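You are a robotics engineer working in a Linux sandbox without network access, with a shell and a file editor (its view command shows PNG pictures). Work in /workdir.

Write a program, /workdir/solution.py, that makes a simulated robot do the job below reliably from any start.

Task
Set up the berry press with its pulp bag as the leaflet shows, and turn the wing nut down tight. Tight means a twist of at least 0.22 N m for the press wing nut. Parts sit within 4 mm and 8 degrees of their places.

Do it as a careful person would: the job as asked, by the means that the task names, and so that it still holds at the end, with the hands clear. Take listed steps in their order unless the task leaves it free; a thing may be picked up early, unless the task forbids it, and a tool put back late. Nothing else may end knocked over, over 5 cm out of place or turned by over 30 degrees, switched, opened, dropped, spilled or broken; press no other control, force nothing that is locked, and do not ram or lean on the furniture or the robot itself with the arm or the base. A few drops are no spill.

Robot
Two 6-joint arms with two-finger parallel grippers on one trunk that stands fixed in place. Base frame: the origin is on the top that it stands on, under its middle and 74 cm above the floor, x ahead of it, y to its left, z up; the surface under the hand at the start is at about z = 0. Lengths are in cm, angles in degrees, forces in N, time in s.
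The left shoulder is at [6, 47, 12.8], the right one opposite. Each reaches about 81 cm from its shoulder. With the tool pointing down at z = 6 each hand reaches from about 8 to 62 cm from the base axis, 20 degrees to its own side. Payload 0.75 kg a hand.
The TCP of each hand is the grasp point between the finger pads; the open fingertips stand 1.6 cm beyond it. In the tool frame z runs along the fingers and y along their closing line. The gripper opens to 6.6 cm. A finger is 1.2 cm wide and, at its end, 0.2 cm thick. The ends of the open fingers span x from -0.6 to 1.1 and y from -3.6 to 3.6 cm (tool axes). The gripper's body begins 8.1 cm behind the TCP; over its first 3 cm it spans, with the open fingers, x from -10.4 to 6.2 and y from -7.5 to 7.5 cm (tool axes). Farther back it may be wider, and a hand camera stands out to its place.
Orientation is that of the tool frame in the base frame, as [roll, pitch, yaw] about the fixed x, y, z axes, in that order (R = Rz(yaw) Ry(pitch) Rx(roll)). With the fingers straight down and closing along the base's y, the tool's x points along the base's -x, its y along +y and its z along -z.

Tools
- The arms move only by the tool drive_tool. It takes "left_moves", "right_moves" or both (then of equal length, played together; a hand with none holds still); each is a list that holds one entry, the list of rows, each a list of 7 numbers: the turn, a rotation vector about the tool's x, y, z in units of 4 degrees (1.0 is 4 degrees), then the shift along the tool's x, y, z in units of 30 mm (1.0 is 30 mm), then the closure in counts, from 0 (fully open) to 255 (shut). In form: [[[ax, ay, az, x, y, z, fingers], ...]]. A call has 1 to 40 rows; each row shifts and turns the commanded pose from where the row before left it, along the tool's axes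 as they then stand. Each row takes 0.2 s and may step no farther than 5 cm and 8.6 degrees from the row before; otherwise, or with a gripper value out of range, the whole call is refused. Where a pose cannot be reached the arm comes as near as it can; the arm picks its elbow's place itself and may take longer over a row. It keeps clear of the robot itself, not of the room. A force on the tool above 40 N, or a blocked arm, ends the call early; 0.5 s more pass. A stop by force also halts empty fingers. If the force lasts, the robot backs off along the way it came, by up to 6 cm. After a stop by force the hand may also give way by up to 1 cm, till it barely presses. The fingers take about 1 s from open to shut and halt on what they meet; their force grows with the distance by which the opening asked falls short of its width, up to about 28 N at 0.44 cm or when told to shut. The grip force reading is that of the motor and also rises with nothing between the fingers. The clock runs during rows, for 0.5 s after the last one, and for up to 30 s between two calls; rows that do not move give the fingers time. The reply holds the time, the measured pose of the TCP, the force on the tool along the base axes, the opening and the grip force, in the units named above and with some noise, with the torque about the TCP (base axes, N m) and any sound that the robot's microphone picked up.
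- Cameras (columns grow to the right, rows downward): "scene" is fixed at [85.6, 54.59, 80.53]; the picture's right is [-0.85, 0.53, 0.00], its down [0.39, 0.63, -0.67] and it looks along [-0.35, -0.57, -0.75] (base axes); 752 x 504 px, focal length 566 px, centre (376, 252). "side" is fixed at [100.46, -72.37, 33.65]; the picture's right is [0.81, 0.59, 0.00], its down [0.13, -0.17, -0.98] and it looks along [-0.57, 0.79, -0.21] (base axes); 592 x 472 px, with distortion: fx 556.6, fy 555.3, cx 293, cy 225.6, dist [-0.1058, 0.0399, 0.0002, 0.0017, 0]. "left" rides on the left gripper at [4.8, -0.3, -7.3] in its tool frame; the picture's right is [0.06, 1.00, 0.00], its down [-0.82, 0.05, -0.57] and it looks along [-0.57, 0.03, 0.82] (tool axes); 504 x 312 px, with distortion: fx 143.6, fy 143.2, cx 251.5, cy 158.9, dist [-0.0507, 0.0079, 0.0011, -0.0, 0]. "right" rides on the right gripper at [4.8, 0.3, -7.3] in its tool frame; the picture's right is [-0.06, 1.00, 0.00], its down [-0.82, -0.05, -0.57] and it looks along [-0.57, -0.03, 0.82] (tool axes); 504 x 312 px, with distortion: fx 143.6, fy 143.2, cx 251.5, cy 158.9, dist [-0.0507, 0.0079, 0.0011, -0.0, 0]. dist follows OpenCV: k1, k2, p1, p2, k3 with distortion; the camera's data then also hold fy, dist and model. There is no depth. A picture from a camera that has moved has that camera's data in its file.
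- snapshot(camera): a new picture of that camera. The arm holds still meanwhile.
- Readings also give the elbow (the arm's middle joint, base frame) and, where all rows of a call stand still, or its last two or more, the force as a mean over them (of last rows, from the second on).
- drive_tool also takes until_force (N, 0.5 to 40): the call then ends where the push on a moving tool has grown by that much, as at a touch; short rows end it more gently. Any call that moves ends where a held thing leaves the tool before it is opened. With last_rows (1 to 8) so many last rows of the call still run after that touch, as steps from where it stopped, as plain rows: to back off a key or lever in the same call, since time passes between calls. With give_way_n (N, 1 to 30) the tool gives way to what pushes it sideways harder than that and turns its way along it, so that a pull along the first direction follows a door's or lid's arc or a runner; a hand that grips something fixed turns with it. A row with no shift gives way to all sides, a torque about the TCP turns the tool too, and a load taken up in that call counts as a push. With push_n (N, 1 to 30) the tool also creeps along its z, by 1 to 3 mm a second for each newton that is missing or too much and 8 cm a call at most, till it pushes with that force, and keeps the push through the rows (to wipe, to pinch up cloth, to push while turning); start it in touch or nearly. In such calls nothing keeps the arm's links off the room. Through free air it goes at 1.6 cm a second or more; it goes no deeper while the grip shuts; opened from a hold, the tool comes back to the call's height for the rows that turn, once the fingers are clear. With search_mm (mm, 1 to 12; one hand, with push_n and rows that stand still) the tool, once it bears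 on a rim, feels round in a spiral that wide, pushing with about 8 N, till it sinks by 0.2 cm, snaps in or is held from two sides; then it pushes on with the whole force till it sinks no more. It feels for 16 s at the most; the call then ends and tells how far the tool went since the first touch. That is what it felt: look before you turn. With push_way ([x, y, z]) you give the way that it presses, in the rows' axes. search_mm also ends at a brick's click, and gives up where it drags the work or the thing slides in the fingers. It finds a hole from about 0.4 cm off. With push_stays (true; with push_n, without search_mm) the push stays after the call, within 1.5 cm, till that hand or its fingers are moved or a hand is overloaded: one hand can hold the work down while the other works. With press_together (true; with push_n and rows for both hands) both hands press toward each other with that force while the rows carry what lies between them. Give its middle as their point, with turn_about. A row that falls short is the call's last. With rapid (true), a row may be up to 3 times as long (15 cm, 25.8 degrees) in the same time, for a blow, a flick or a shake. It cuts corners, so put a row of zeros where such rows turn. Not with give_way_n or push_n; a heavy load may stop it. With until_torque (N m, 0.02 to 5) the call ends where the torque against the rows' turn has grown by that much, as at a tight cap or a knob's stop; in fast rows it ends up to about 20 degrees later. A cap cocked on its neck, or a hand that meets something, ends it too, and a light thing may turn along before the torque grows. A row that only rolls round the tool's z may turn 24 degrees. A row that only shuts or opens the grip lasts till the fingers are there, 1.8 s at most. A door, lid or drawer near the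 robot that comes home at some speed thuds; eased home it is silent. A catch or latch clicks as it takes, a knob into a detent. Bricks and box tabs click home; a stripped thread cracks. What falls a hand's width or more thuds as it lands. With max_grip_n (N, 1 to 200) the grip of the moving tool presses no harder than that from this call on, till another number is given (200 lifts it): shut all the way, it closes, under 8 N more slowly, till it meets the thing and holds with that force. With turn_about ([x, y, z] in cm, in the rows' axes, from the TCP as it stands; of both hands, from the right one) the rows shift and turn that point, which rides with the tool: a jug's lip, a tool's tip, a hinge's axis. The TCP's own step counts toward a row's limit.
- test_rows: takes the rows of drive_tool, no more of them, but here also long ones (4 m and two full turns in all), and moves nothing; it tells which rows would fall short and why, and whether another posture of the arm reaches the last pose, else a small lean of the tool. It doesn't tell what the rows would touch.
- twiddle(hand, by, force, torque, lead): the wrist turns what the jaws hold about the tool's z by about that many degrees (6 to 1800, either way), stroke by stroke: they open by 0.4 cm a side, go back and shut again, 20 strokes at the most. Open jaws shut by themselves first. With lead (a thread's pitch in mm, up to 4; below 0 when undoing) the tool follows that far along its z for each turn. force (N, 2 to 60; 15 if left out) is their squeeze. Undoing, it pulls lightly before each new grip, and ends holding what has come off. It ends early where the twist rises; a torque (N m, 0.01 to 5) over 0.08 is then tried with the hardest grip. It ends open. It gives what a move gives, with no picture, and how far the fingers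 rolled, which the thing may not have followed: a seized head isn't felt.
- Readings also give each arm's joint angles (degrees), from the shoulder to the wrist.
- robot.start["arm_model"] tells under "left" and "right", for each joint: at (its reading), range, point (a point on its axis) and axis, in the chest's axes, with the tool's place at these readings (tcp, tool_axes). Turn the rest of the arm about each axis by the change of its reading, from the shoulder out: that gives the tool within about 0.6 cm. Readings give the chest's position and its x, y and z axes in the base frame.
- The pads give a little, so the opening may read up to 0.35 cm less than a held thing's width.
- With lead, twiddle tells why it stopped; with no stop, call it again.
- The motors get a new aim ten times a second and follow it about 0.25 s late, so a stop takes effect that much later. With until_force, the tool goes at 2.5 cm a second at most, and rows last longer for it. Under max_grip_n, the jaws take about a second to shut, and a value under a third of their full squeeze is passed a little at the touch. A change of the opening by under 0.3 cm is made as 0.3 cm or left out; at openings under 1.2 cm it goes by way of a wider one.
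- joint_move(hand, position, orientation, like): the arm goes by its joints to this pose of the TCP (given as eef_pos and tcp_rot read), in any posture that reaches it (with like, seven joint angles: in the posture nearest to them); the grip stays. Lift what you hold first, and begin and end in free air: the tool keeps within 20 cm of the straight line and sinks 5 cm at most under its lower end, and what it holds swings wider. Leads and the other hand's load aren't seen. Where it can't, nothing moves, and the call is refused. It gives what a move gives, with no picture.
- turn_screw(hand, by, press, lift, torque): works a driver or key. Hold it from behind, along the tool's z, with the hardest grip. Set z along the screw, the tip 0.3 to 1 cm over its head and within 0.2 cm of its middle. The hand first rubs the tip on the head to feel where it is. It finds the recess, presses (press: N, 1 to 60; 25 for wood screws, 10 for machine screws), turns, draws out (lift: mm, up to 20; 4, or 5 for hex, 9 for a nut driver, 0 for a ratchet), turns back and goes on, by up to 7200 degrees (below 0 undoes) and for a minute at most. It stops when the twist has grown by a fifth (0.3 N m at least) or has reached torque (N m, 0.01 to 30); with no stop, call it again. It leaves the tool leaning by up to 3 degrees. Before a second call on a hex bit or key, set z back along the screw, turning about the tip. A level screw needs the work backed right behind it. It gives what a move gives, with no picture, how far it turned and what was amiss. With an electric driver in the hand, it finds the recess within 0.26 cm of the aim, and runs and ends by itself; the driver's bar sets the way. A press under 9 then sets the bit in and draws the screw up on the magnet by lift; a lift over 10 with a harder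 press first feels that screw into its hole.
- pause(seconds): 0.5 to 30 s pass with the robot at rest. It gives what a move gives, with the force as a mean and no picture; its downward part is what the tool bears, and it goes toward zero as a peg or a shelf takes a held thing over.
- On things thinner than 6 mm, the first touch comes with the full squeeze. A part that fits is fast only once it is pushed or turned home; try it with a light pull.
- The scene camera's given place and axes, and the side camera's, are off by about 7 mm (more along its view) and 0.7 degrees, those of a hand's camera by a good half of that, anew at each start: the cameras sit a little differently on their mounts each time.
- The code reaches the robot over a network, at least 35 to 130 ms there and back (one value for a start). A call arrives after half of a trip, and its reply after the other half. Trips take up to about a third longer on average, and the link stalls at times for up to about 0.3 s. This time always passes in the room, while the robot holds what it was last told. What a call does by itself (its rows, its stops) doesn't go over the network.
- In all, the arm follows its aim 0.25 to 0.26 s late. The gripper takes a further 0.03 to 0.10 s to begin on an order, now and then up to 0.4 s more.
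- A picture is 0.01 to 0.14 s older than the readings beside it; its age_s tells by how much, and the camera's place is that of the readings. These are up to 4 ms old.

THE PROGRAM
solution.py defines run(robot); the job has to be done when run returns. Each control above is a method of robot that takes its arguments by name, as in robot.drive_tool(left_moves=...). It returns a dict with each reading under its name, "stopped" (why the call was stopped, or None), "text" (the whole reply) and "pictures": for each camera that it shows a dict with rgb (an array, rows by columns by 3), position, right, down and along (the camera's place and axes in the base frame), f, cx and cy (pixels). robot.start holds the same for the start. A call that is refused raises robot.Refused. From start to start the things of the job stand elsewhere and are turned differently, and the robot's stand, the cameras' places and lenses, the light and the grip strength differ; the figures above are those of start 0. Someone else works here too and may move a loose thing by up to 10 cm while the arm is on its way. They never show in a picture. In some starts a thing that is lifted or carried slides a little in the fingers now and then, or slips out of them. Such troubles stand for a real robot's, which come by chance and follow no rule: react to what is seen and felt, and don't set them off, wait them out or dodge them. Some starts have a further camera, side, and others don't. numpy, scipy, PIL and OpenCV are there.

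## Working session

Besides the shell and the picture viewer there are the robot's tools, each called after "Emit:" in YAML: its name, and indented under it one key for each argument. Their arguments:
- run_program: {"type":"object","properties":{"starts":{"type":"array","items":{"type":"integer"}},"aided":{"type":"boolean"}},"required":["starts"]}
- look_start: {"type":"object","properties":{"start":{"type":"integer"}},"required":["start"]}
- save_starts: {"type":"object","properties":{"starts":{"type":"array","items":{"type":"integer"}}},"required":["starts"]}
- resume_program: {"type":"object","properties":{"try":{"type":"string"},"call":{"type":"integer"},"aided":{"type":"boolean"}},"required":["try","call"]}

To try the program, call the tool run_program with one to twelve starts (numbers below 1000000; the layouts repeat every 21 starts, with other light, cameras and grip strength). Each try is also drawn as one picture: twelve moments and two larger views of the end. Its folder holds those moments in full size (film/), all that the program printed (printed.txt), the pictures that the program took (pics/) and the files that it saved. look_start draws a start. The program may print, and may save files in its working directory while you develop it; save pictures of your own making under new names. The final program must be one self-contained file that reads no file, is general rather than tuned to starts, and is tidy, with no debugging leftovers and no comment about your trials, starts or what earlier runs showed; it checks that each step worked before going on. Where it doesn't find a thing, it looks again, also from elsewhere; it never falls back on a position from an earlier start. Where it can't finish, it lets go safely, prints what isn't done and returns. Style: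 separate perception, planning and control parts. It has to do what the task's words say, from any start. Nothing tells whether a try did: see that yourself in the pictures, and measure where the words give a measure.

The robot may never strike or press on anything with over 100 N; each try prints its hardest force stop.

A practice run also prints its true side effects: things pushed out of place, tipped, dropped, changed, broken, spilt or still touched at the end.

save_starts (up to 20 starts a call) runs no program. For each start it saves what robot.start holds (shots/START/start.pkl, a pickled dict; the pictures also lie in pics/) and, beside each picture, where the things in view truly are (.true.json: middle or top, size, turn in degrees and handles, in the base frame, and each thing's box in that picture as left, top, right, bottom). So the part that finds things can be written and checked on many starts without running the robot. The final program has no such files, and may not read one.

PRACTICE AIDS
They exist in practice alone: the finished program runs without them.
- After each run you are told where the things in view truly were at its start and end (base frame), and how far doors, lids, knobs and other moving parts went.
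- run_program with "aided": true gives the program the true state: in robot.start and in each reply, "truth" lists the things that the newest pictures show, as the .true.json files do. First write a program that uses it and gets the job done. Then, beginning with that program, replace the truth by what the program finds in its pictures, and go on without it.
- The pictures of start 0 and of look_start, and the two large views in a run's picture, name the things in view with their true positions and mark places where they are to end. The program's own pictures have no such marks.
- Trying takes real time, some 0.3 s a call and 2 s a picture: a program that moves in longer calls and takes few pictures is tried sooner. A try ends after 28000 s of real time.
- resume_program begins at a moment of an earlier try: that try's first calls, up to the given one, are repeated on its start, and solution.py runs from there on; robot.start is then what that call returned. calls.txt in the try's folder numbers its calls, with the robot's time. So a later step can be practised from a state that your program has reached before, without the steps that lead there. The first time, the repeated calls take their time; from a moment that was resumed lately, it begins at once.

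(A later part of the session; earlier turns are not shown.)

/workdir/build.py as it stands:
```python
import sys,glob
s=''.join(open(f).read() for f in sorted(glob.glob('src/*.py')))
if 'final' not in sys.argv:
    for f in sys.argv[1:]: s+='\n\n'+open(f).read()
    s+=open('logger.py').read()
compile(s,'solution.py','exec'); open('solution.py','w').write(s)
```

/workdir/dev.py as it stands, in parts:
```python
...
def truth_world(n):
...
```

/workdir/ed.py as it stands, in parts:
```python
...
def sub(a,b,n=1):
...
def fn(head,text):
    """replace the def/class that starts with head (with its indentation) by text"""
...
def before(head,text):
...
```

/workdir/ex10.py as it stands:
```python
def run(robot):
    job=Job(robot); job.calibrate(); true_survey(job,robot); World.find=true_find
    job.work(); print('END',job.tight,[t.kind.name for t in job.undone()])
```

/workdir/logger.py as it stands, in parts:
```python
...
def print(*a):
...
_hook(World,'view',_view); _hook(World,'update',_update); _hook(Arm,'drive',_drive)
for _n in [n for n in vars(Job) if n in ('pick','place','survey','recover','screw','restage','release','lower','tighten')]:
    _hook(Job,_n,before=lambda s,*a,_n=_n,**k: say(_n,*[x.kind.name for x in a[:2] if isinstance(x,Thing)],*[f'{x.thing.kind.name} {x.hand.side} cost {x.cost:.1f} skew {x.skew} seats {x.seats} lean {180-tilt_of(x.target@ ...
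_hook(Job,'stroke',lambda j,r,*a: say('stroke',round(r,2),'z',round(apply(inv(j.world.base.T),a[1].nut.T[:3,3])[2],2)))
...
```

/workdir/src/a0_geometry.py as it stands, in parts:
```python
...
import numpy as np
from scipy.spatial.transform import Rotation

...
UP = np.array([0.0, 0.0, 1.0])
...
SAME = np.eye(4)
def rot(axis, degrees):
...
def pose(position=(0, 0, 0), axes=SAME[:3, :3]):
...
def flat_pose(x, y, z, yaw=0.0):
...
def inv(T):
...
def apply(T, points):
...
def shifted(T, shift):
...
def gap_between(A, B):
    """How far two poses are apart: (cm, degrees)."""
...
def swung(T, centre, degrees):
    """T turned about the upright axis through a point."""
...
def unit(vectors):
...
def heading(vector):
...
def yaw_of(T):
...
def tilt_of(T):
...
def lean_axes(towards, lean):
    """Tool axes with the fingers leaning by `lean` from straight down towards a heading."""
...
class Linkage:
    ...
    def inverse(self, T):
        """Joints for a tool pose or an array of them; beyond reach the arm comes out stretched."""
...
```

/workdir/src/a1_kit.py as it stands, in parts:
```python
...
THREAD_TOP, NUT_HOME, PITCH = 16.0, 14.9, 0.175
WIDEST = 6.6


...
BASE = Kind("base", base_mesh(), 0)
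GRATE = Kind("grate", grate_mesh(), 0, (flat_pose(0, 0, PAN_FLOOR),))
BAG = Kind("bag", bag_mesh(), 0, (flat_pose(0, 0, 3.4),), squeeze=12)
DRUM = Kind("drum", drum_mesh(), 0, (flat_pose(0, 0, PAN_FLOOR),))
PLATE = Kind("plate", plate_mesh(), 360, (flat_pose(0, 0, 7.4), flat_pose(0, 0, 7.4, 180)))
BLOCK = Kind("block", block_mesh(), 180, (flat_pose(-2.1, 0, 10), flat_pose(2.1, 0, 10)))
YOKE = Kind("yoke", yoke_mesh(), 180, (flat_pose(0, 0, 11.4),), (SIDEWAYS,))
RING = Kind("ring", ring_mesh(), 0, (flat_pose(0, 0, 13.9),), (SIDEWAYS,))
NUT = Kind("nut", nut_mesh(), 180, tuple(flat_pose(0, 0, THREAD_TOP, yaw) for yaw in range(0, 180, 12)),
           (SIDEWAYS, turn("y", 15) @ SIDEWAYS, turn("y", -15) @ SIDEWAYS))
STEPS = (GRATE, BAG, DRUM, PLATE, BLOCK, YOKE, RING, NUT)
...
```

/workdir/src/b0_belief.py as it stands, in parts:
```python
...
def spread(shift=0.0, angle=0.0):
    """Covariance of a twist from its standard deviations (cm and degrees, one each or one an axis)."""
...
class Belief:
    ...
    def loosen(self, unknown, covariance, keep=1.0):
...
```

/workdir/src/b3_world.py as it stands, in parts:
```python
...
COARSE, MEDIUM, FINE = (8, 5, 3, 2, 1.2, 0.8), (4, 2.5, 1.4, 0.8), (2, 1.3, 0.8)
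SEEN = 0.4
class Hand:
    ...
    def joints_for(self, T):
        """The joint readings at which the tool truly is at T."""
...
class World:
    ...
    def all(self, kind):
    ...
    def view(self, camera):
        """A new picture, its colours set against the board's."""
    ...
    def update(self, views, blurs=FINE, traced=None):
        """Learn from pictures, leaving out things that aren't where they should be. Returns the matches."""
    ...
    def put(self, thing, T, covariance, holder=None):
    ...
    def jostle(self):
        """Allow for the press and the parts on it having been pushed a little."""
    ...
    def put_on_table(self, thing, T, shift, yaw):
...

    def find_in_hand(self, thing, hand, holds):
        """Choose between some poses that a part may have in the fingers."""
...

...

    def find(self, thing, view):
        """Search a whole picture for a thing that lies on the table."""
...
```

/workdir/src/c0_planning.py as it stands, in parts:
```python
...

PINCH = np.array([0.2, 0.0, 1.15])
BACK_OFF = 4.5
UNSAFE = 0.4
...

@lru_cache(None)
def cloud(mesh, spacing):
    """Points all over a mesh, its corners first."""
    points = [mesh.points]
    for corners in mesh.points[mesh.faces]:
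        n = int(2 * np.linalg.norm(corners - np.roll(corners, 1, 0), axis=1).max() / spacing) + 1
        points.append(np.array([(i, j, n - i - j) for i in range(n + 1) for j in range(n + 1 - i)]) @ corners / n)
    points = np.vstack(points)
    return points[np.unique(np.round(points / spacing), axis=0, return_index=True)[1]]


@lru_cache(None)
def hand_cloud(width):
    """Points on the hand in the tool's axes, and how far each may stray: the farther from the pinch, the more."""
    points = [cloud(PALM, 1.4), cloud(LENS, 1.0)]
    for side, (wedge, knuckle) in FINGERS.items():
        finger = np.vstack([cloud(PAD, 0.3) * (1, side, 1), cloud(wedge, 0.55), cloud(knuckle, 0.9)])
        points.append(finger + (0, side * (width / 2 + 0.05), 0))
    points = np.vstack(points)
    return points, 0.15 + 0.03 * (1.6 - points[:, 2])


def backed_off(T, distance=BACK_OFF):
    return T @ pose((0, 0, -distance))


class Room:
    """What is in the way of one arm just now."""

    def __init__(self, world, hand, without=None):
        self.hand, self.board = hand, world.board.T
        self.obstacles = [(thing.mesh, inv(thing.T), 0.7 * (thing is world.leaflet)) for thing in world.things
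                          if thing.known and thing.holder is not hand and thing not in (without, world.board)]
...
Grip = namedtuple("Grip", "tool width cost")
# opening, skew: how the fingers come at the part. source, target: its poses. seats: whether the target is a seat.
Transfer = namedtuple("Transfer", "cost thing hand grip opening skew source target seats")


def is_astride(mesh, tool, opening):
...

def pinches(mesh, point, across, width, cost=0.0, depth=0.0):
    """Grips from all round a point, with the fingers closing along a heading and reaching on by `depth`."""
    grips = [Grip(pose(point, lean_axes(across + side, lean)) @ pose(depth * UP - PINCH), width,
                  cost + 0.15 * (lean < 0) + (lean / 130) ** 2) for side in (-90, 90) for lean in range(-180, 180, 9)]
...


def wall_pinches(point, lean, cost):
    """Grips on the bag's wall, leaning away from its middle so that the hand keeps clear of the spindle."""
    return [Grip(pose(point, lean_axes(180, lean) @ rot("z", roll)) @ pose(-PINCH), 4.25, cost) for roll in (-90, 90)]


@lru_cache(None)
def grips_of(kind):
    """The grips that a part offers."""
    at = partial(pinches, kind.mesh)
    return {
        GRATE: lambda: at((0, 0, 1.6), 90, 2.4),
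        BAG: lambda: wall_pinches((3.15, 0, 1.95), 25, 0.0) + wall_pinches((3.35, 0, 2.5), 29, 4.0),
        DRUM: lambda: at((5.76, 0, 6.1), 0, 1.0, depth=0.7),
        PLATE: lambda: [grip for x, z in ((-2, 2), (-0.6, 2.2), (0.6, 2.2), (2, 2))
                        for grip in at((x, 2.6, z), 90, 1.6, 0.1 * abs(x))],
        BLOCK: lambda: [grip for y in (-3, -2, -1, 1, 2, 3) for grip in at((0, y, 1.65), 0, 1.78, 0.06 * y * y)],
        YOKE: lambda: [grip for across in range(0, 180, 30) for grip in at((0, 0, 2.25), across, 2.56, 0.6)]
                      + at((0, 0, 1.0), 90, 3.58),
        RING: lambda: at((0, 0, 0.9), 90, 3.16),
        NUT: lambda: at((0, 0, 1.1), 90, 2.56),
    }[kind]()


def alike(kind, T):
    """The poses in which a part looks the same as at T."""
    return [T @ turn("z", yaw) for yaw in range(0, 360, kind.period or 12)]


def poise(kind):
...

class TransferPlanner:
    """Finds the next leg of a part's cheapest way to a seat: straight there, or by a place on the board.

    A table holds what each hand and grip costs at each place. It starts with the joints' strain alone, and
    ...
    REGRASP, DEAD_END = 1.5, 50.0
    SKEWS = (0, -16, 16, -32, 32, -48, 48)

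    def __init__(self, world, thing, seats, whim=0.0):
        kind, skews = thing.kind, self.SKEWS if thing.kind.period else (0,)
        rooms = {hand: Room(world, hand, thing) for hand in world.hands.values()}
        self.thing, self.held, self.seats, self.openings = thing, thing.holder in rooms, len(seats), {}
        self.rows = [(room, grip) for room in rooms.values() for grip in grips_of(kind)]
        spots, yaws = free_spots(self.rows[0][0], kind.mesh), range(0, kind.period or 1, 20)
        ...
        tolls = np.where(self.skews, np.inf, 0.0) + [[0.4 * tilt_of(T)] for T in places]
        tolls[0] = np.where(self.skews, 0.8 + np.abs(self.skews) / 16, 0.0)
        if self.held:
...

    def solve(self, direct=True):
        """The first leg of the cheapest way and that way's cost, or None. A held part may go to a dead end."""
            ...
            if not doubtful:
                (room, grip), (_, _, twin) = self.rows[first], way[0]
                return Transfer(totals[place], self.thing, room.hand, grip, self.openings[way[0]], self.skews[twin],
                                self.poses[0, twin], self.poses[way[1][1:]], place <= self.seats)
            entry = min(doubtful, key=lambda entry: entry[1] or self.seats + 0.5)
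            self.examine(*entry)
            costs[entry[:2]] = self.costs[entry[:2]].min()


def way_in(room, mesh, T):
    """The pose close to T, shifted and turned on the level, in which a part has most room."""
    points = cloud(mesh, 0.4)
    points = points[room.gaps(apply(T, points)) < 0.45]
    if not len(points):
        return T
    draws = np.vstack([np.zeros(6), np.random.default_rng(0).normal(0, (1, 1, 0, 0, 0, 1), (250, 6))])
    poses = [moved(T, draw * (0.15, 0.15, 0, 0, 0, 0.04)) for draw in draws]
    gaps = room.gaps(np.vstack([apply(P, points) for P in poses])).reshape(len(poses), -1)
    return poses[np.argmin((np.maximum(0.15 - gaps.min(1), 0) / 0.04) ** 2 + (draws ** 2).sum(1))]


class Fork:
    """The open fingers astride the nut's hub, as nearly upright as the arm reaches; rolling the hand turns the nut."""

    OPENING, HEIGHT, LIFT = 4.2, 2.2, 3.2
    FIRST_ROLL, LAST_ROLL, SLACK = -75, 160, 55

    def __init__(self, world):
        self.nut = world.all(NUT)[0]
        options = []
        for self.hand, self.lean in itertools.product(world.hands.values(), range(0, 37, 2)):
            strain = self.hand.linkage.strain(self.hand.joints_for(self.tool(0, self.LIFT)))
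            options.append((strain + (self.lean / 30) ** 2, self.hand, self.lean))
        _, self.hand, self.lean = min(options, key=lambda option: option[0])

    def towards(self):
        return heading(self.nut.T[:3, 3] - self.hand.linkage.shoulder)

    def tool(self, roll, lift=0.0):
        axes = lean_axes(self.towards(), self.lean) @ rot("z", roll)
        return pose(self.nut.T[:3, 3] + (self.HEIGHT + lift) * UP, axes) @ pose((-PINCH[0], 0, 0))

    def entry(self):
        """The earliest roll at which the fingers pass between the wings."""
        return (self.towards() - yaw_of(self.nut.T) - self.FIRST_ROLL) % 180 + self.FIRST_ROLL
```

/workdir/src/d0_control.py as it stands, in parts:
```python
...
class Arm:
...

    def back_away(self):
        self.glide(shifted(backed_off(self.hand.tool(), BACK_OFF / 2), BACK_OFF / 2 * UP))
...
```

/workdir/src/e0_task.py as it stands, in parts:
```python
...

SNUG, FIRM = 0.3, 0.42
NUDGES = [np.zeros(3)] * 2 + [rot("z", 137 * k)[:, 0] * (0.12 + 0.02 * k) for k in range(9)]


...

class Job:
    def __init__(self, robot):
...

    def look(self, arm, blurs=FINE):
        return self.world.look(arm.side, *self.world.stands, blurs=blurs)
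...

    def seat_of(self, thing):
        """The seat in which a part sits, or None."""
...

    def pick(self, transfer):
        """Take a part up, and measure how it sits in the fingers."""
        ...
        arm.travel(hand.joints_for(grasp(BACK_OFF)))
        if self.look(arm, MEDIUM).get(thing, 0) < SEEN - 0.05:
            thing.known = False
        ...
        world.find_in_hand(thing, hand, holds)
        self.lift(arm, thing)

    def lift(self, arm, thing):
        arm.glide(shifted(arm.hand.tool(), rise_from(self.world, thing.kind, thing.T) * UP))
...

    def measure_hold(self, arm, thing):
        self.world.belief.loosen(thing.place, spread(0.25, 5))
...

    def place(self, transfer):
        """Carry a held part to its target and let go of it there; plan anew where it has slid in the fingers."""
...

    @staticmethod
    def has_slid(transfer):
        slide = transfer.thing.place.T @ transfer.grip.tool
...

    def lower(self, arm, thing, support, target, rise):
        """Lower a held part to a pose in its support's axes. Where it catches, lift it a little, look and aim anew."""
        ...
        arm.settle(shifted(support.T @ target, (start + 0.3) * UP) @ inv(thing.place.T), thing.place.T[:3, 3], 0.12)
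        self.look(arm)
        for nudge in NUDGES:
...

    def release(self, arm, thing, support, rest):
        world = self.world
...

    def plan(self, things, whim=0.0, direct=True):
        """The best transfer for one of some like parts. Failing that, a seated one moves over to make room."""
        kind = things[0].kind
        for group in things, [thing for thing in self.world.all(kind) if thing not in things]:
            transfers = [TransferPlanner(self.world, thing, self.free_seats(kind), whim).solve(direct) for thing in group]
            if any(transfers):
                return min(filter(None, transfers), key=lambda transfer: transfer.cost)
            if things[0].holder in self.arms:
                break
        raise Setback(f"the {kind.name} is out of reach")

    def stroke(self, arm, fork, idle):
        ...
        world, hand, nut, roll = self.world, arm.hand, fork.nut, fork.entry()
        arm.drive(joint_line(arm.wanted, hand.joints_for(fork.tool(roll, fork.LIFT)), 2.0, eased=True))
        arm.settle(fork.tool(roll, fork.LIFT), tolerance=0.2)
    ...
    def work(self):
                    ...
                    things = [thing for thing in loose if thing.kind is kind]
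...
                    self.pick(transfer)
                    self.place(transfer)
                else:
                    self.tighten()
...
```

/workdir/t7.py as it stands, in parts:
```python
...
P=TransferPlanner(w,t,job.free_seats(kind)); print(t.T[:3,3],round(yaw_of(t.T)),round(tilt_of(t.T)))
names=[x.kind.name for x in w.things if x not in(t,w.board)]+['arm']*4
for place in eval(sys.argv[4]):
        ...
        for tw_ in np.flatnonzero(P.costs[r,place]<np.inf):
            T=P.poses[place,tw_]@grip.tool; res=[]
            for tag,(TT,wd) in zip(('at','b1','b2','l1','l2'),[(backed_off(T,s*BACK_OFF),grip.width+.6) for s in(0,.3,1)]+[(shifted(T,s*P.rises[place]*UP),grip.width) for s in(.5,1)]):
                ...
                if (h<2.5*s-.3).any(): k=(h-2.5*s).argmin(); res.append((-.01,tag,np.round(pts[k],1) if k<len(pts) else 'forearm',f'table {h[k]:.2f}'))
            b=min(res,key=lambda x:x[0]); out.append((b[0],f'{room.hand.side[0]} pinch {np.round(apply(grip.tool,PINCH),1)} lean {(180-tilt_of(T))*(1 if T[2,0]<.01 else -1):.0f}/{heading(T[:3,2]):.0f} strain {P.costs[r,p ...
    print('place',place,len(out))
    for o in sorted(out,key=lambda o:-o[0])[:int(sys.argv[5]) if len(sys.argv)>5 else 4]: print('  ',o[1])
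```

View /workdir/tmp/a.png

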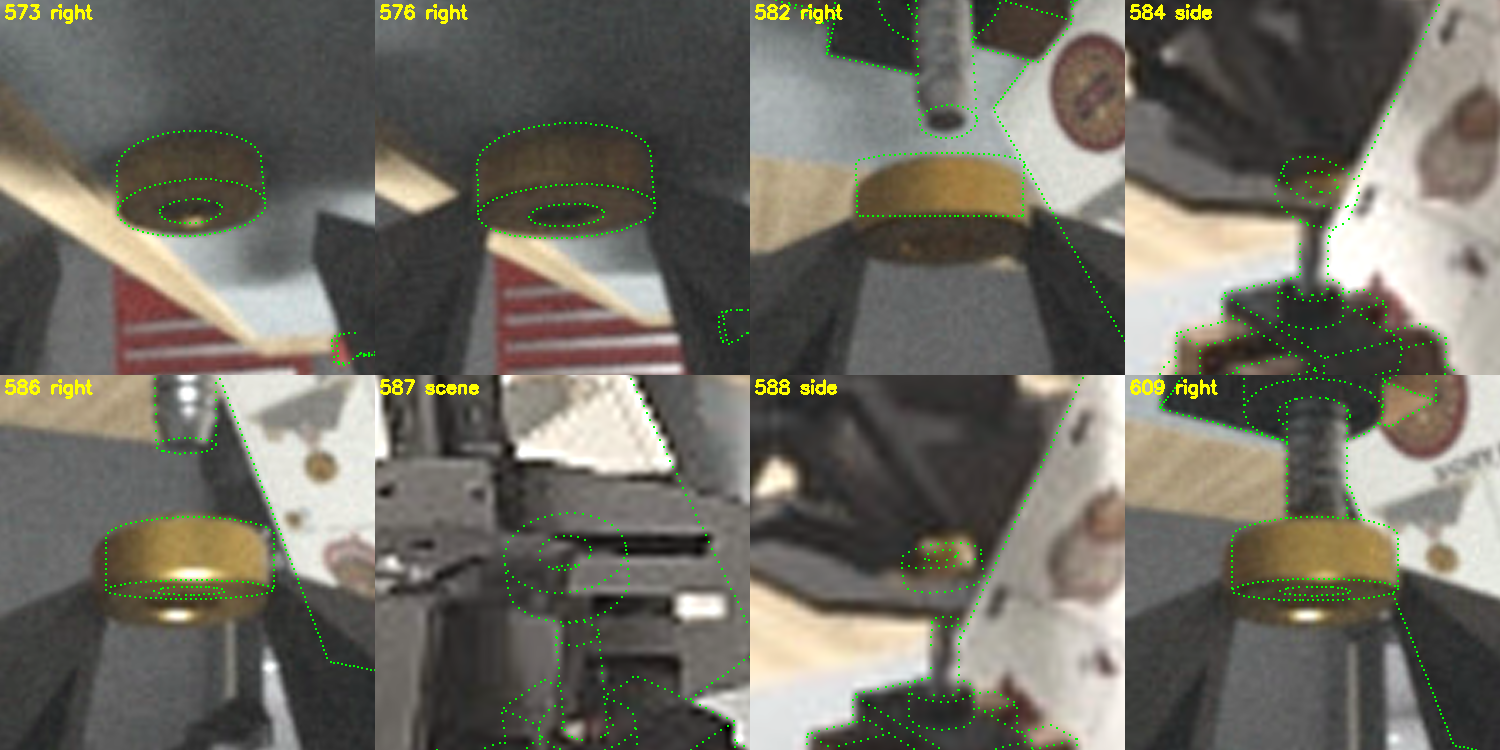

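```bash
cd /workdir && export OMP_NUM_THREADS=1 OPENBLAS_NUM_THREADS=1 && python - <<'E'
s=open('t7.py').read()
s=s.replace("T=P.poses[place,tw_]@grip.tool;","T=P.poses[place,tw_]@skewed(grip.tool,P.skews[tw_]);").replace("strain {P","skew {P.skews[tw_]} strain {P").replace("['arm']*4","['arm']*5")
s=s.replace("    print('place',place,len(out))","    if len(sys.argv)>6: out=[o for o in out if o[1][0]==sys.argv[6]]\n    print('place',place,len(out))")
open('t7.py','w').write(s)
E
for a in "7 ring 0 [0] 4" "3 ring 0 [0] 3" "6 nut 0 [0] 8" "1 block 0 [1] 2 l" "1 block 0 [2] 2 r" "1 grate 0 [0,1] 4"; do echo == $a; python t7.py $a | cut -c1-150; done
```

```text
== 7 ring 0 [0] 4
base [42.9 -2.3  0.9] 87 leaflet [21.02 -1.24  0.9 ]
[64.7   3.01  0.68] -41 24
place 0 34
   l pinch [0.  0.  0.9] lean 51/-33 skew 0 strain 0.9 safety 2.61 ('at', 'forearm', '?')
   l pinch [0.  0.  0.9] lean 51/-33 skew 0 strain 0.9 safety 2.61 ('at', 'forearm', '?')
   l pinch [0.  0.  0.9] lean 49/-18 skew 0 strain 1.2 safety 2.00 ('l2', 'forearm', '?')
   l pinch [0.  0.  0.9] lean 49/-18 skew 0 strain 1.2 safety 2.00 ('l2', 'forearm', '?')
== 3 ring 0 [0] 3
base [40.7  0.8  0.9] 93 leaflet [18.82 -0.36  0.9 ]
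[62.63 -0.21  0.58] -90 20
place 0 52
   l pinch [0.  0.  0.9] lean 50/-52 skew 0 strain 1.0 safety 3.01 ('at', 'forearm', '?')
   l pinch [0.  0.  0.9] lean 50/-52 skew 0 strain 1.0 safety 3.01 ('at', 'forearm', '?')
   l pinch [0.  0.  0.9] lean 47/-39 skew 0 strain 0.9 safety 2.14 ('b1', 'forearm', '?')
== 6 nut 0 [0] 8
base [43.3 -4.3  0.9] 83 leaflet [21.52 -1.5   0.9 ]
[64.1  6.9  0.9] -122 0
place 0 12
   l pinch [0.  0.  1.1] lean 54/-74 skew 48 strain 4.8 safety 10.92 ('at', 'forearm', '?')
   l pinch [0.  0.  1.1] lean 54/-74 skew 48 strain 4.8 safety 10.92 ('at', 'forearm', '?')
   l pinch [0.  0.  1.1] lean -72/-74 skew 48 strain 4.9 safety -0.01 ('at', array([-10.6,  -2.3,  -9.3]), 'table -5.94')
   l pinch [0.  0.  1.1] lean -63/-74 skew 48 strain 4.8 safety -0.01 ('at', array([-10.6,  -2.3,  -9.3]), 'table -3.78')
   l pinch [0.  0.  1.1] lean -54/-74 skew 48 strain 4.8 safety -0.01 ('at', array([-10.6,  -2.3,  -9.3]), 'table -1.50')
   l pinch [0.  0.  1.1] lean 63/-74 skew 48 strain 4.7 safety -0.01 ('at', array([ 6.2, -1.2, -7.3]), 'table -0.41')
   l pinch [0.  0.  1.1] lean 72/-74 skew 48 strain 4.8 safety -0.01 ('at', array([ 6.2, -1.2, -7.3]), 'table -2.00')
   l pinch [0.  0.  1.1] lean -72/-74 skew 48 strain 4.9 safety -0.01 ('at', array([-10.6,  -2.3,  -9.3]), 'table -5.94')
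== 1 block 0 [1] 2 l
base [51.   1.3  0.9] 97 leaflet [29.22 -1.4   0.9 ]
[45.8 27.1  0.9] 99 0
place 1 60
   l pinch [ 0.  -2.   1.6] lean 54/7 skew 0 strain 0.6 safety -0.81 ('at', 'forearm', '?')
   l pinch [0.  2.  1.6] lean 54/7 skew 0 strain 0.6 safety -0.81 ('at', 'forearm', '?')
== 1 block 0 [2] 2 r
base [51.   1.3  0.9] 97 leaflet [29.22 -1.4   0.9 ]
[45.8 27.1  0.9] 99 0
place 2 82
   r pinch [0.  3.  1.6] lean 45/7 skew 0 strain 0.6 safety -0.69 ('b1', 'forearm', '?')
   r pinch [ 0.  -3.   1.6] lean 45/7 skew 0 strain 0.6 safety -0.69 ('b1', 'forearm', '?')
== 1 grate 0 [0,1] 4
base [51.   1.3  0.9] 97 leaflet [29.22 -1.4   0.9 ]
[ 62.5 -12.2   0.9] 100 0
place 0 174
   r pinch [0.  0.  1.6] lean 27/64 skew 0 strain 1.0 safety 2.54 ('at', array([ 6.2,  1.2, -8.6]), 'drum')
   r pinch [0.  0.  1.6] lean 27/64 skew 0 strain 1.0 safety 2.54 ('at', array([ 6.2,  1.2, -8.6]), 'drum')
   r pinch [0.  0.  1.6] lean 36/76 skew 0 strain 0.7 safety 1.94 ('at', array([ 2.3,  5.6, -8.1]), 'drum')
   r pinch [0.  0.  1.6] lean 36/76 skew 0 strain 0.7 safety 1.94 ('at', array([ 2.3,  5.6, -8.1]), 'drum')
place 1 264
   l pinch [0.  0.  1.6] lean 54/-95 skew 0 strain 0.3 safety 3.83 ('l1', array([-0.6, -1.2,  0.6]), 'base')
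   l pinch [0.  0.  1.6] lean 54/-95 skew 0 strain 0.3 safety 3.83 ('l1', array([-0.6, -1.2,  0.6]), 'base')
   l pinch [0.  0.  1.6] lean 54/-83 skew 0 strain 0.2 safety 2.61 ('l1', 'forearm', '?')
   l pinch [0.  0.  1.6] lean 54/-83 skew 0 strain 0.2 safety 2.61 ('l1', 'forearm', '?')
```

```bash
cd /workdir && export OMP_NUM_THREADS=1 OPENBLAS_NUM_THREADS=1 && cat > tmp/e.py <<'E'
import sys; sys.path.insert(0,'.')
from ed import *
sub('from scipy.spatial.transform import Rotation','from scipy.spatial import cKDTree\nfrom scipy.spatial.transform import Rotation')
sub('''# opening, skew: how the fingers come at the part. source, target: its poses. seats: whether the target is a seat.
Transfer = namedtuple("Transfer", "cost thing hand grip opening skew source target seats")
''','''# opening, skew: how the fingers come at the part. source, target: its poses.
# receiver: the press's base, the board, or the other hand's transfer.
Transfer = namedtuple("Transfer", "cost thing hand grip opening skew source target receiver")
''')
fn('def pinches(','''
def pinches(mesh, point, across, width, cost=0.0, depth=0.0):
    """Grips from all round a point. The fingers close along a heading (None: along z) and reach on by `depth`."""
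    grips = []
    for side, lean in itertools.product((-90, 90), range(-180, 180, 9)):
        if across is None:
            axes, extra = rot("y", 90) @ lean_axes(side, lean), 0.0
        else:
            axes, extra = lean_axes(across + side, lean), 0.15 * (lean < 0) + min(abs(lean) / 130, 0.5) ** 2
        grips.append(Grip(pose(point, axes) @ pose(depth * UP - PINCH), width, cost + extra))
    return [grip for grip in grips if is_astride(mesh, grip.tool, width + 0.4)]
''')
fn('def grips_of(','''
def grips_of(kind):
    """The grips that a part offers. The dear ones are for when it lies badly."""
    if kind is BAG:
        return wall_pinches((3.15, 0, 1.95), 25, 0.0) + wall_pinches((3.35, 0, 2.5), 29, 4.0)
    sites = {
        GRATE: [((0, 0, 1.6), 90, 2.4), ((4.4, 0, 0.27), None, 0.55, 4)],
        DRUM: [((5.76, 0, 6.1), 0, 1.0, 0, 0.7)],
        PLATE: [((x, 2.6, z), 90, 1.6, 0.1 * abs(x)) for x, z in ((-2, 2), (-0.6, 2.2), (0.6, 2.2), (2, 2))]
               + [((x, 2.55, 0.4), 90, 5.05, 5) for x in (-1.2, 1.2)]
               + [((x, y, 0.49), None, 1.0, 4) for x, y in ((-2.2, 0.9), (0, 4.3), (2.2, 0.9))],
        BLOCK: [((0, y, 1.65), 0, 1.78, 0.06 * y * y) for y in (1, 2, 3)]
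               + [((x, 3, 0.99), None, 2.0, 4) for x in (-0.4, 0.4)],
        YOKE: [((0, 0, 2.25), across, 2.56, 0.6) for across in range(0, 180, 30)]
              + [((x, 0, 1.0), 90, 3.58, x) for x in (0, 2.6)] + [((2.3, y, 0.94), None, 0.7, 4) for y in (-1, 1)],
        RING: [((0, 0, 0.9), 90, 3.16)],
        NUT: [((0, 0, 1.1), 90, 2.56), ((2.3, 0, 1.5), 90, 0.76, 1.5)]
             + [((0, y, 0.99), None, 2.0, 4) for y in (-0.7, 0.7)],
    }
    return [grip for site in sites[kind] for grip in pinches(kind.mesh, *site)]
''')
sub('''    """Finds the next leg of a part's cheapest way to a seat: straight there, or by a place on the board.
''','''    """Finds a part's cheapest way to a seat: straight there, by a place on the board, or from hand to hand.
''')
sub('SKEWS = (0, -16, 16, -32, 32, -48, 48)','SKEWS = (0, -15, 15, -30, 30, -45, 45, -58, 58)')
sub('''        kind, skews = thing.kind, self.SKEWS if thing.kind.period else (0,)
''','''        kind, skews = thing.kind, self.SKEWS if thing.kind.period and thing.holder is None else (0,)
''')
sub('''        self.thing, self.held, self.seats, self.openings = thing, thing.holder in rooms, len(seats), {}
''','''        self.world, self.thing, self.held = world, thing, thing.holder in rooms
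        self.seats, self.openings = len(seats), {}
''')
sub('np.abs(self.skews) / 16','np.abs(self.skews) / 15')
sub('''                (room, grip), (_, _, twin) = self.rows[first], way[0]
                return Transfer(totals[place], self.thing, room.hand, grip, self.openings[way[0]], self.skews[twin],
                                self.poses[0, twin], self.poses[way[1][1:]], place <= self.seats)
''','''                return self.transfer(totals[place], way[0], *self.destination(way[1]))
''')
before('    def solve(','''
    def destination(self, entry):
        return self.poses[entry[1:]], self.world.base if entry[1] <= self.seats else self.world.board

    def transfer(self, cost, entry, target, receiver):
        (room, grip), twin = self.rows[entry[0]], entry[2]
        return Transfer(cost, self.thing, room.hand, grip, self.openings[entry], self.skews[twin],
                        self.poses[0, twin], target, receiver)
''')
sub('''            costs[entry[:2]] = self.costs[entry[:2]].min()
''','''            costs[entry[:2]] = self.costs[entry[:2]].min()

    def cheapest(self, tolls):
        """For each row that has one, the cheapest examined entry and its cost with a toll for each place."""
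        for row, costs in enumerate(self.costs):
            while (costs + tolls[:, None]).min() < np.inf:
                entry = row, *np.unravel_index((costs + tolls[:, None]).argmin(), costs.shape)
                if entry in self.openings:
                    yield self.costs[entry] + tolls[entry[1]], entry
                    break
                self.examine(*entry)

    def solve_in_air(self):
        """The cheapest way on which one hand passes the part to the other, or None."""
        places, pairs, best = np.arange(len(self.poses)), [], None
        gives = self.cheapest(np.where(places, np.inf, 0.0))
        takes = self.cheapest(np.where(places, 3 * self.REGRASP * (places > self.seats), np.inf))
        twins = alike(self.thing.kind, SAME)[::1 if self.thing.kind.period else 5]
        for (first, give), (second, take), twin in itertools.product(gives, takes, twins):
            (giver, given), (taker, taken) = self.rows[give[0]], self.rows[take[0]]
            if giver is not taker:
                cramp = crowding(inv(given.tool) @ twin @ taken.tool, given.width + 0.8, taken.width + 1.6)
                pairs.append((first + second + cramp + 3 * self.REGRASP, give, take, twin))
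        for cost, give, take, twin in sorted(pairs, key=lambda pair: pair[0])[:150]:
            if cost >= (best.cost if best else np.inf):
                break
            (giver, given), (taker, taken) = self.rows[give[0]], self.rows[take[0]]
            strain, T = meeting(self.world, {giver: given, taker: taken._replace(tool=twin @ taken.tool)})
            if cost + strain < (best.cost if best else np.inf):
                sequel = Transfer(cost, self.thing, taker.hand, taken, taken.width + 1.6, 0, T @ twin,
                                  *self.destination(take))
                best = self.transfer(cost + strain, give, T, sequel)
        return best
''')
before('class TransferPlanner','''
@lru_cache(None)
def hand_tree(width):
    return cKDTree(hand_cloud(width)[0])


def crowding(T, width, other_width):
    """A cost for a second hand at T in the first one's axes; infinite where the two could touch."""
    (_, strays), (points, other_strays) = hand_cloud(round(width, 1)), hand_cloud(round(other_width, 1))
    if T[2, 2] > 0.35:
        return np.inf
    gaps, nearest = hand_tree(round(width, 1)).query(apply(T, points), distance_upper_bound=5)
    safety = (gaps / (other_strays + strays[nearest % len(strays)])).min()
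    return 3 * max(1 - safety / 5, 0) ** 2 if safety > 1.7 else np.inf


def meeting(world, grips):
    """Where over the press two hands, given by their rooms, best hold a part at once: (cost, its pose)."""
    across = sum(np.sign(room.hand.linkage.shoulder[1]) * grip.tool[:3, 2] for room, grip in grips.items())
    level = rot("x", np.degrees(np.arcsin(unit(across)[2]))) @ rot("z", -90 - heading(across))
    attitudes = [rot("z", yaw) @ rot("x", tip) @ rot("y", roll) @ level
                 for yaw in (-20, 0, 20) for tip in (-20, 0, 20) for roll in range(0, 360, 15)]
    poses = np.array([pose((world.base.T[0, 3] + ahead, 0, height), axes)
                      for ahead, height in ((0, 26), (6, 23), (6, 29), (12, 20)) for axes in attitudes])
    costs = sum(room.hand.linkage.strain(room.hand.linkage.inverse(backed_off(poses @ grip.tool, back))) / 2
                for room, grip in grips.items() for back in (0, BACK_OFF))
    for k in np.argsort(costs)[:6]:
        if costs[k] < np.inf and all(room.safety(backed_off(poses[k] @ grip.tool, back), grip.width) > 2
                                     for room, grip in grips.items() for back in (0, BACK_OFF)):
            return costs[k], poses[k]
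    return np.inf, None
''')
fn('class Fork','''
class Fork:
    """The open fingers astride the nut's hub, as nearly upright as the arm reaches; rolling the hand turns the nut."""

    OPENING, HEIGHT, MIDDLE, BACK = 4.6, 1.6, np.array([0.2, 0.0, 0.9]), 3.8
    FIRST_ROLL, LAST_ROLL, SLACK = -80, 160, 60

    def __init__(self, world):
        self.nut = world.all(NUT)[0]
        options = []
        for self.hand, self.lean in itertools.product(world.hands.values(), range(0, 41, 2)):
            strain = self.hand.linkage.strain(self.hand.joints_for(self.tool(0, self.BACK)))
            options.append((strain + (self.lean / 22) ** 2, self.hand, self.lean))
        _, self.hand, self.lean = min(options, key=lambda option: option[0])

    def towards(self):
        return heading(self.nut.T[:3, 3] - self.hand.linkage.shoulder)

    def tool(self, roll, back=0.0):
        axes = lean_axes(self.towards(), self.lean) @ rot("z", roll)
        return backed_off(pose(self.nut.T[:3, 3] + self.HEIGHT * UP, axes) @ pose(-self.MIDDLE), back)

    def entry(self):
        """The earliest roll at which the fingers pass between the wings."""
        return (self.towards() - yaw_of(self.nut.T) - self.FIRST_ROLL) % 180 + self.FIRST_ROLL
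''')
sub('fork.LIFT','fork.BACK',0)
fn('    def plan(','''
    def plan(self, things, whim=0.0, direct=True):
        """The best transfer for one of some like parts."""
        planners = [TransferPlanner(self.world, thing, self.free_seats(thing.kind), whim) for thing in things]
        transfers = [planner.solve(direct) for planner in planners]
        if direct and not any(transfer and transfer.cost < 7 + whim for transfer in transfers):
            transfers += [planner.solve_in_air() for planner in planners]
        if not any(transfers):
            raise Setback(f"the {things[0].kind.name} is out of reach")
        return min(filter(None, transfers), key=lambda transfer: transfer.cost)
''')
E
python tmp/e.py; cat > t6.py <<'E'
from dev import *
def ln(T): return f'{(180-tilt_of(T))*(1 if T[2,0]<.01 else -1):.0f}'
def desc(tr):
    s=f'{tr.thing.kind.name[:3]} {tr.cost:.1f}{tr.hand.side[0]} {ln(tr.target@tr.grip.tool)}'+(f' skew {tr.skew}' if tr.skew else '')
    if isinstance(tr.receiver,Transfer): return s+f' AIR {np.round(tr.target[:3,3]).astype(int)} q {np.round(tr.hand.linkage.inverse(tr.target@tr.grip.tool)[2:]).astype(int)} {np.round(tr.receiver.hand.linkage.inverse(tr.receiver.source@tr.receiver.grip.tool)[2:]).astype(int)} > '+desc(tr.receiver)
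    return s+('' if tr.receiver.kind is BASE else f' park {np.round(tr.target[:2,3]).astype(int)}')+' | '
if __name__=='__main__':
  for n in eval(sys.argv[1]):
    w=truth_world(n)[0]; job=Job(w.robot); job.world=w; job.arms=dict.fromkeys(w.hands.values()); s=''; t0=time.time()
    for kind in STEPS:
        for k in range(5):
            loose=[t for t in job.undone() if t.kind is kind]
            if not loose: break
            try: tr=job.plan(loose)
            except Setback: s+=f'{kind.name} NONE | '; loose[0].place.T=w.base.T@job.free_seats(kind)[0]; continue
            if tr.cost>3.3 or len(sys.argv)>2: s+=desc(tr)
            if isinstance(tr.receiver,Transfer): tr=tr.receiver
            tr.thing.place.T=tr.target@inv(poise(kind) if tr.receiver is w.base else SAME)
    print(n,f'{time.time()-t0:.0f}s',s,flush=True)
E
cat > t8.py <<'E'
"""tumbled parts: plans"""
from t6 import *
rng=np.random.default_rng(1)
for kind,ts in ((GRATE,[('x',153.5)]),(DRUM,[('x',90)]),(PLATE,[('x',180),('x',231.5),('x',129.6)]),(BLOCK,[('y',90)]),(YOKE,[('x',90),('x',180),('y',154.5)]),(RING,[('x',90)]),(NUT,[('n',0)])):
    for ax,a in ts:
      for n in eval(sys.argv[1]):
        w=truth_world(n)[0]; job=Job(w.robot); job.world=w; job.arms=dict.fromkeys(w.hands.values()); t0=time.time()
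        for k in STEPS[:STEPS.index(kind)]:
            for i,t in enumerate(w.all(k)): t.place.T=w.base.T@k.seats[i]
        t=w.all(kind)[0]; R=rot('z',rng.uniform(0,360))@(rot(ax,a) if ax!='n' else rot('y',15)@rot('x',90)); t.place.T=standing(t.mesh,np.r_[apply(t.T,t.mesh.centre)[:2],.9],R)
        try: s=desc(job.plan([t]))
        except Setback: s='NONE'
        print(n,kind.name,ax,a,np.round(t.T[:2,3]),f'{time.time()-t0:.0f}s',s,flush=True)
E
(python t6.py "[1,5,6,8,10,12,14,15,20]" > tmp/o1 2>&1 & python t8.py "[0,13]" > tmp/o2 2>&1; wait); cat tmp/o1 tmp/o2
```

```text
1 24s gra 3.5r 36 | blo 6.9l 55 AIR [51  0 26] q [70  0 35 59] [ 71   0  35 120] > blo 6.9r -36 | 
5 32s blo 6.0l -55 AIR [49  0 29] q [  69    2   39 -123] [ 68  -2  40 -57] > blo 5.9r 36 | 
6 30s blo 6.6l -55 AIR [49  0 29] q [  69    1   39 -122] [ 67  -3  40 -56] > blo 6.6r 45 | nut 5.6l 54 skew 58 | 
8 16s pla 6.5l -36 skew -45 | 
10 28s blo 6.8l -55 AIR [52  0 29] q [  63   -2   41 -118] [ 61   0  43 -60] > blo 6.8r 45 | 
12 29s pla 3.9l 27 | blo 5.8l -57 AIR [49  0 29] q [  70   -5   36 -117] [ 72   7  35 -65] > blo 5.8r 36 | yok 3.6r 45 park [ 58 -23] | 
14 28s blo 6.1l -55 AIR [52  0 29] q [  64   -2   41 -118] [ 62   0  42 -60] > blo 6.1r 45 | 
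15 15s 
20 28s blo 6.8l -55 AIR [52  0 29] q [  62   -2   41 -118] [ 60   1  43 -60] > blo 6.8r 45 | 
0 grate x 153.5 [ 53. -14.] 7s gra 8.6l -52 AIR [46  0 29] q [  60  -43   67 -122] [  70   -8   42 -115] > gra 8.5r 54 | 
13 grate x 153.5 [ 52. -13.] 7s NONE
0 drum x 90 [ 33. -20.] 2s dru 1.0r 45 | 
13 drum x 90 [ 36. -19.] 3s dru 1.1r 45 | 
0 plate x 180 [31. 15.] 28s pla 9.7l -93 AIR [46  0 29] q [ 70 -97  75 -60] [ 68  19  47 -42] > pla 9.4r -18 | 
13 plate x 180 [32. 14.] 15s pla 9.7l -93 AIR [45  0 29] q [ 73 -97  75 -58] [ 70  18  46 -41] > pla 9.4r -18 | 
0 plate x 231.5 [34. 16.] 31s pla 8.2l 44 AIR [40  0 26] q [ 51 -36  73 122] [  69   37   69 -135] > pla 8.0r -18 | 
13 plate x 231.5 [33. 16.] 16s pla 9.2l 50 AIR [39  0 26] q [ 63 -39  60 -21] [  93  -15   35 -103] > pla 9.1r -18 | 
0 plate x 129.6 [35. 13.] 29s pla 9.3l -52 AIR [40  0 26] q [ 83   5  40 130] [59 41 67 22] > pla 9.2r -18 | 
13 plate x 129.6 [32. 19.] 15s pla 13.6l 54 skew -30 AIR [39  0 26] q [ 82 -11  37 -45] [57 48 71 57] > pla 13.5r -18 | 
0 block y 90 [39. 26.] 20s blo 7.3l 52 AIR [40  0 26] q [ 61 -39  61 -10] [  89  -21   35 -108] > blo 7.2r -9 | 
13 block y 90 [39. 25.] 19s blo 7.5l 54 AIR [45  0 29] q [ 60 -15  46 -51] [75 12 40 35] > blo 7.5r 27 | 
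0 yoke x 90 [56. -3.] 20s yok 12.4l 53 skew -15 AIR [46  0 29] q [ 56 -44  66  16] [ 70   1  43 -98] > yok 12.3r 18 | 
13 yoke x 90 [56. 12.] 4s yok 4.6l 63 park [42 26] | 
0 yoke x 180 [57. -3.] 22s yok 6.9l -56 AIR [46  0 29] q [  65  -26   46 -111] [ 72  32  44 103] > yok 6.7r 27 | 
13 yoke x 180 [55. 12.] 24s yok 5.8l -48 AIR [45  0 29] q [  59  -14   53 -109] [68 90 75 98] > yok 5.6r 27 | 
0 yoke y 154.5 [57. -3.] 21s yok 8.0r -90 AIR [46  0 29] q [64 95 68 49] [  71  -11   44 -128] > yok 7.7l 36 | 
13 yoke y 154.5 [55. 11.] 22s yok 5.6l -40 AIR [39  0 26] q [  69   -3   54 -127] [ 88  87  67 104] > yok 5.4r 27 | 
0 ring x 90 [41. 31.] 0s rin 0.4l 63 | 
13 ring x 90 [60.  0.] 7s rin 8.2r 55 AIR [45  0 29] q [68  8 40 -4] [ 72 -10  38 -79] > rin 8.2l 72 | 
0 nut n 0 [52. 35.] 3s nut 5.3l -72 skew -58 | 
13 nut n 0 [58. 30.] 13s nut 7.8l -52 AIR [45  0 23] q [  64  -46   62 -131] [82  4 33 63] > nut 7.6r -45 | 
```

```bash
cd /workdir && export OMP_NUM_THREADS=1 OPENBLAS_NUM_THREADS=1 && cat > tmp/e.py <<'E'
import sys; sys.path.insert(0,'.')
from ed import *
sub('''# opening, skew: how the fingers come at the part. source, target: its poses.
# receiver: the press's base, the board, or the other hand's transfer.
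Transfer = namedtuple("Transfer", "cost thing hand grip opening skew source target receiver")
''','''# twin: a turn of the part's axes that leaves its look unchanged. opening, skew: how the fingers come at it.
# target: where it goes, in the axes of the support. sequel: the transfer of a hand that takes it over there.
Transfer = namedtuple("Transfer", "cost thing hand grip twin opening skew support target sequel", defaults=[None])
''')
fn('    def destination(','''
    def destination(self, entry):
        support = self.world.base if entry[1] <= self.seats else self.world.board
        return support, inv(support.T) @ self.poses[entry[1:]]
''')
fn('    def transfer(','''
    def transfer(self, cost, entry, *destination):
        (room, grip), twin = self.rows[entry[0]], inv(self.thing.T) @ self.poses[entry[1:]]
        return Transfer(cost, self.thing, room.hand, grip, twin, self.openings[entry], self.skews[entry[2]], *destination)
''')
sub('''                sequel = Transfer(cost, self.thing, taker.hand, taken, taken.width + 1.6, 0, T @ twin,
                                  *self.destination(take))
                best = self.transfer(cost + strain, give, T, sequel)
''','''                sequel = Transfer(cost, self.thing, taker.hand, taken, twin, taken.width + 1.6, 0, *self.destination(take))
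                best = self.transfer(cost + strain, give, self.world.base, inv(self.world.base.T) @ T, sequel)
''')
sub('''        kind, skews = thing.kind, self.SKEWS if thing.kind.period and thing.holder is None else (0,)
''','''        kind = thing.kind
        skews = self.SKEWS if kind.period and thing.holder is None and tilt_of(thing.T) < 25 else (0,)
''')
fn('    def find_in_hand','''
    def find_in_hand(self, thing, views, holds=()):
        """Find how a held part sits in the fingers: as before, as in one of some holds, or slid and swivelled."""
        def assume(T):
            self.put(thing, T, spread(0.25, 5), thing.holder)
            return min(np.dot(gap_between(last, T), (0.06, 0.002)), 0.08)

        last = thing.place.T
        self.belief.loosen(thing.place, spread(0.2, 4))
        for slides, swivels in (((0, -0.55, 0.55), (0, -16, 16)), ((0, -1.2, 1.2), range(-90, 91, 30))):
            slid = [pose(PINCH + (x, 0, z), rot("y", swivel)) @ shifted(last, -PINCH)
                    for x, z, swivel in itertools.product(slides, slides, swivels)]
            if self.choose(thing, views, [partial(assume, T) for T in (*holds, *slid)], MEDIUM) >= SEEN:
                break
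        self.update(views, MEDIUM)
''')
sub('PINCH = np.array([0.2, 0.0, 1.15])\n','')
sub('WIDEST = 6.6\n','WIDEST, PINCH = 6.6, np.array([0.2, 0.0, 1.15])\n')
fn('    def look(self, arm','''
    def views(self, arm):
        return [self.world.view(camera) for camera in (arm.side, *self.world.stands)]

    def look(self, arm, blurs=MEDIUM):
        return self.world.update(self.views(arm), blurs)
''')
fn('    def seat_of','''
    def seat_of(self, thing, tolerance=SEATED):
        """The seat in which a part sits, or None."""
        T = inv(self.world.base.T) @ thing.T
        if thing.kind is NUT:
            seats = [flat_pose(0, 0, np.clip(T[2, 3], NUT_HOME, THREAD_TOP), yaw_of(T))]
        else:
            seats = thing.kind.seats
        fitting = [seat for seat in seats if (misfit(thing.kind, T, seat) < tolerance).all()]
        return fitting[0] if thing.known and fitting else None
''')
sub('SNUG, FIRM = 0.3, 0.42\n','SNUG, FIRM = 0.3, 0.42\nARRIVED, SEATED, ASKEW = (0.25, 0.22, 3.5, 3), (0.36, 0.27, 4, 5), (1.5, 0.3, 5, 25)\n')
fn('    def pick(','''
    def grasp(self, transfer):
        """Close a hand on a part, looking at it on the way in."""
        world, thing, hand, arm = self.world, transfer.thing, transfer.hand, self.arms[transfer.hand]
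        thing.place.T = thing.place.T @ transfer.twin

        def approach(back):
            return backed_off(thing.T @ skewed(transfer.grip.tool, transfer.skew), back)

        arm.open(transfer.opening)
        arm.travel(hand.joints_for(approach(BACK_OFF)))
        if not world.confirm(thing, self.views(arm)):
            raise Setback(f"the {thing.kind.name} isn't where it was")
        arm.glide(approach(2.0))
        arm.settle(approach(2.0), tolerance=0.15)
        world.update([world.view(arm.side)])
        arm.glide(approach(0.0), 0.4)
        arm.settle(approach(0.0), tolerance=0.1)
        arm.close(thing.kind.squeeze)
        if not -0.5 < hand.width - transfer.grip.width < 0.5 + abs(transfer.skew) / 25:
            raise Setback(f"the fingers closed badly on the {thing.kind.name}")
        holds = [inv(hand.tool()) @ swung(thing.T, apply(hand.tool(), PINCH), yielded)
                 for yielded in np.linspace(transfer.skew, 0, 1 + abs(transfer.skew) // 7)]
        world.put(thing, holds[0], spread(0.2, 3), hand)
        world.find_in_hand(thing, [world.view(arm.side)], holds)

    def move(self, transfer):
        """Take a part to its target. One that is only askew there is slid into line without being lifted."""
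        self.grasp(transfer)
        if is_at_target(transfer, ASKEW):
            self.align(transfer)
        else:
            self.lift(transfer.thing)
            transfer = self.carry(transfer)
            self.lower(transfer)
        self.release(transfer)
''')
fn('    def lift(','''
    def lift(self, thing):
        arm = self.arms[thing.holder]
        arm.glide(shifted(arm.hand.tool(), rise_from(self.world, thing.kind, thing.T) * UP))
        self.world.find_in_hand(thing, self.views(arm))
''')
fn('    def measure_hold(','')
sub('    @staticmethod\n    def has_slid','    def has_slid'); fn('    def has_slid','')
before('class Job','''
def goal_of(transfer):
    return transfer.support.T @ transfer.target


def is_at_target(transfer, tolerance):
    return (misfit(transfer.thing.kind, transfer.thing.T, goal_of(transfer)) < tolerance).all()


def has_slid(transfer):
    slide = transfer.thing.place.T @ transfer.grip.tool
    return np.greater(gap_between(pose(PINCH), slide @ pose(PINCH)), (0.4, 9)).any()
''')
fn('    def place(','''
    def carry(self, transfer):
        """Bring a held part over its target, planning anew where it slides. Returns the transfer that got it there."""
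        world, thing = self.world, transfer.thing
        for _ in range(6):
            arm = self.arms[transfer.hand]
            if not has_slid(transfer):
                rise = 0 if transfer.sequel else rise_from(world, thing.kind, goal_of(transfer))
                arm.travel(arm.hand.joints_for(shifted(goal_of(transfer), rise * UP) @ inv(thing.place.T)))
                world.find_in_hand(thing, self.views(arm))
            if has_slid(transfer):
                transfer = self.plan([thing])
            elif transfer.sequel:
                transfer = transfer.sequel
                self.grasp(transfer)
                arm.open(arm.hand.width + 1.0)
                arm.glide(backed_off(arm.hand.tool()))
                arm.travel(ready_posture(arm.hand))
                world.find_in_hand(thing, self.views(self.arms[transfer.hand]))
            else:
                return transfer
        raise Setback(f"the {thing.kind.name} keeps sliding in the fingers")
''')
fn('    def lower(','''
    def lower(self, transfer):
        """Lower a held part onto its target. Where it catches, lift it a little, look and aim anew."""
        world, thing, arm = self.world, transfer.thing, self.arms[transfer.hand]
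        height = top = rise_from(world, thing.kind, goal_of(transfer)) - 1.0
        arm.bring(thing, shifted(goal_of(transfer), (top + 0.3) * UP), 0.12)
        self.look(arm)
        for nudge in NUDGES:
            ahead = max(height - 0.9, 0.2) * UP
            entry = way_in(Room(world, arm.hand, thing), thing.mesh, shifted(goal_of(transfer), ahead))
            entry = shifted(entry, nudge - ahead)
            arm.bring(thing, shifted(entry, height * UP), 0.05)
            if arm.descend(entry @ inv(thing.place.T)) < 0.25:
                self.align(transfer)
            world.jostle()
            world.find_in_hand(thing, self.views(arm))
            if is_at_target(transfer, ARRIVED):
                return
            height = min(max(thing.T[2, 3] - goal_of(transfer)[2, 3], 0) + 0.5, top + 1)
        raise Setback(f"the {thing.kind.name} doesn't go down")

    def align(self, transfer):
        thing = transfer.thing
        goal = min(alike(thing.kind, goal_of(transfer)), key=lambda T: gap_between(T, thing.T)[1])
        self.arms[transfer.hand].bring(thing, shifted(goal, 0.05 * UP), 0.07)
''')
fn('    def release(','''
    def release(self, transfer):
        world, thing, arm = self.world, transfer.thing, self.arms[transfer.hand]
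        arm.open(arm.hand.width + 0.7)
        if transfer.support is world.base:
            world.put(thing, transfer.target @ inv(poise(thing.kind)), spread(0.2, 3), world.base)
        else:
            world.put_on_table(thing, goal_of(transfer), 0.3, 4)
        world.jostle()
        arm.back_away()
        self.look(arm)
''')
before('    def back_away','''
    def bring(self, thing, T, tolerance):
        """Take a held part straight to a pose."""
        self.glide(T @ inv(thing.place.T))
        self.settle(T @ inv(thing.place.T), thing.place.T[:3, 3], tolerance)
''')
sub('self.look(arm, MEDIUM)','self.look(arm)',0)
sub('''                    self.lift(arm, thing)
                    self.place(self.plan([thing], direct=False))
''','''                    self.lift(thing)
                    transfer = self.carry(self.plan([thing], direct=False))
                    self.lower(transfer)
                    self.release(transfer)
''')
sub('''                    transfer = self.plan(things, 0.2 * max(tries[kind] - 3, 0))
                    self.pick(transfer)
                    self.place(transfer)
''','''                    self.move(self.plan(things, 0.2 * max(tries[kind] - 3, 0)))
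''')
before('    def find(self','''
    def confirm(self, thing, views):
        """Whether a part that a hand is about to take is still where it was believed to be."""
        before = thing.T
        if thing.holder:
            self.belief.loosen(thing.place, spread(0.15, 2))
            return self.update(views, MEDIUM).get(thing, 0) > SEEN / 2
        self.put_on_table(thing, before, 0.4, 4)
        if self.update(views, COARSE).get(thing, 0) < SEEN:
            self.find(thing, views)
        return thing.known and np.less(gap_between(before, thing.T), (1.2, 12)).all()
''')
E
python tmp/e.py; python - <<'E'
s=open('logger.py').read()
s=s.replace("('pick','place','survey','recover','screw','restage','release','lower','tighten')","('grasp','carry','survey','recover','release','lower','tighten')").replace("seats {x.seats} lean {180-tilt_of(x.target@x.grip.tool):.0f}' for x in a if isinstance(x,Transfer)","{x.support.kind.name}{\" AIR\"*bool(x.sequel)} lean {180-tilt_of(x.target@x.grip.tool):.0f}' for x in a if isinstance(x,Transfer)")
open('logger.py','w').write(s)
s=open('t6.py').read()
s=s.replace("isinstance(tr.receiver,Transfer): return","tr.sequel: return").replace("if isinstance(tr.receiver,Transfer): tr=tr.receiver","tr=tr.sequel or tr").replace("tr.receiver.kind","tr.support.kind").replace("tr.receiver is","tr.support is").replace("=tr.target@inv","=goal_of(tr)@inv").replace("tr.target[:2,3]","goal_of(tr)[:2,3]")
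import re
s=re.sub(r"return s\+f' AIR.*","return s+' AIR > '+desc(tr.sequel)",s)
open('t6.py','w').write(s)
E
python -m pyflakes --version 2>/dev/null; python build.py exlib.py ex10.py && python t6.py "[1]"
```

```text
1 23s gra 3.5r 36 | blo 6.9l 55 AIR > blo 6.9r -36 | 
```

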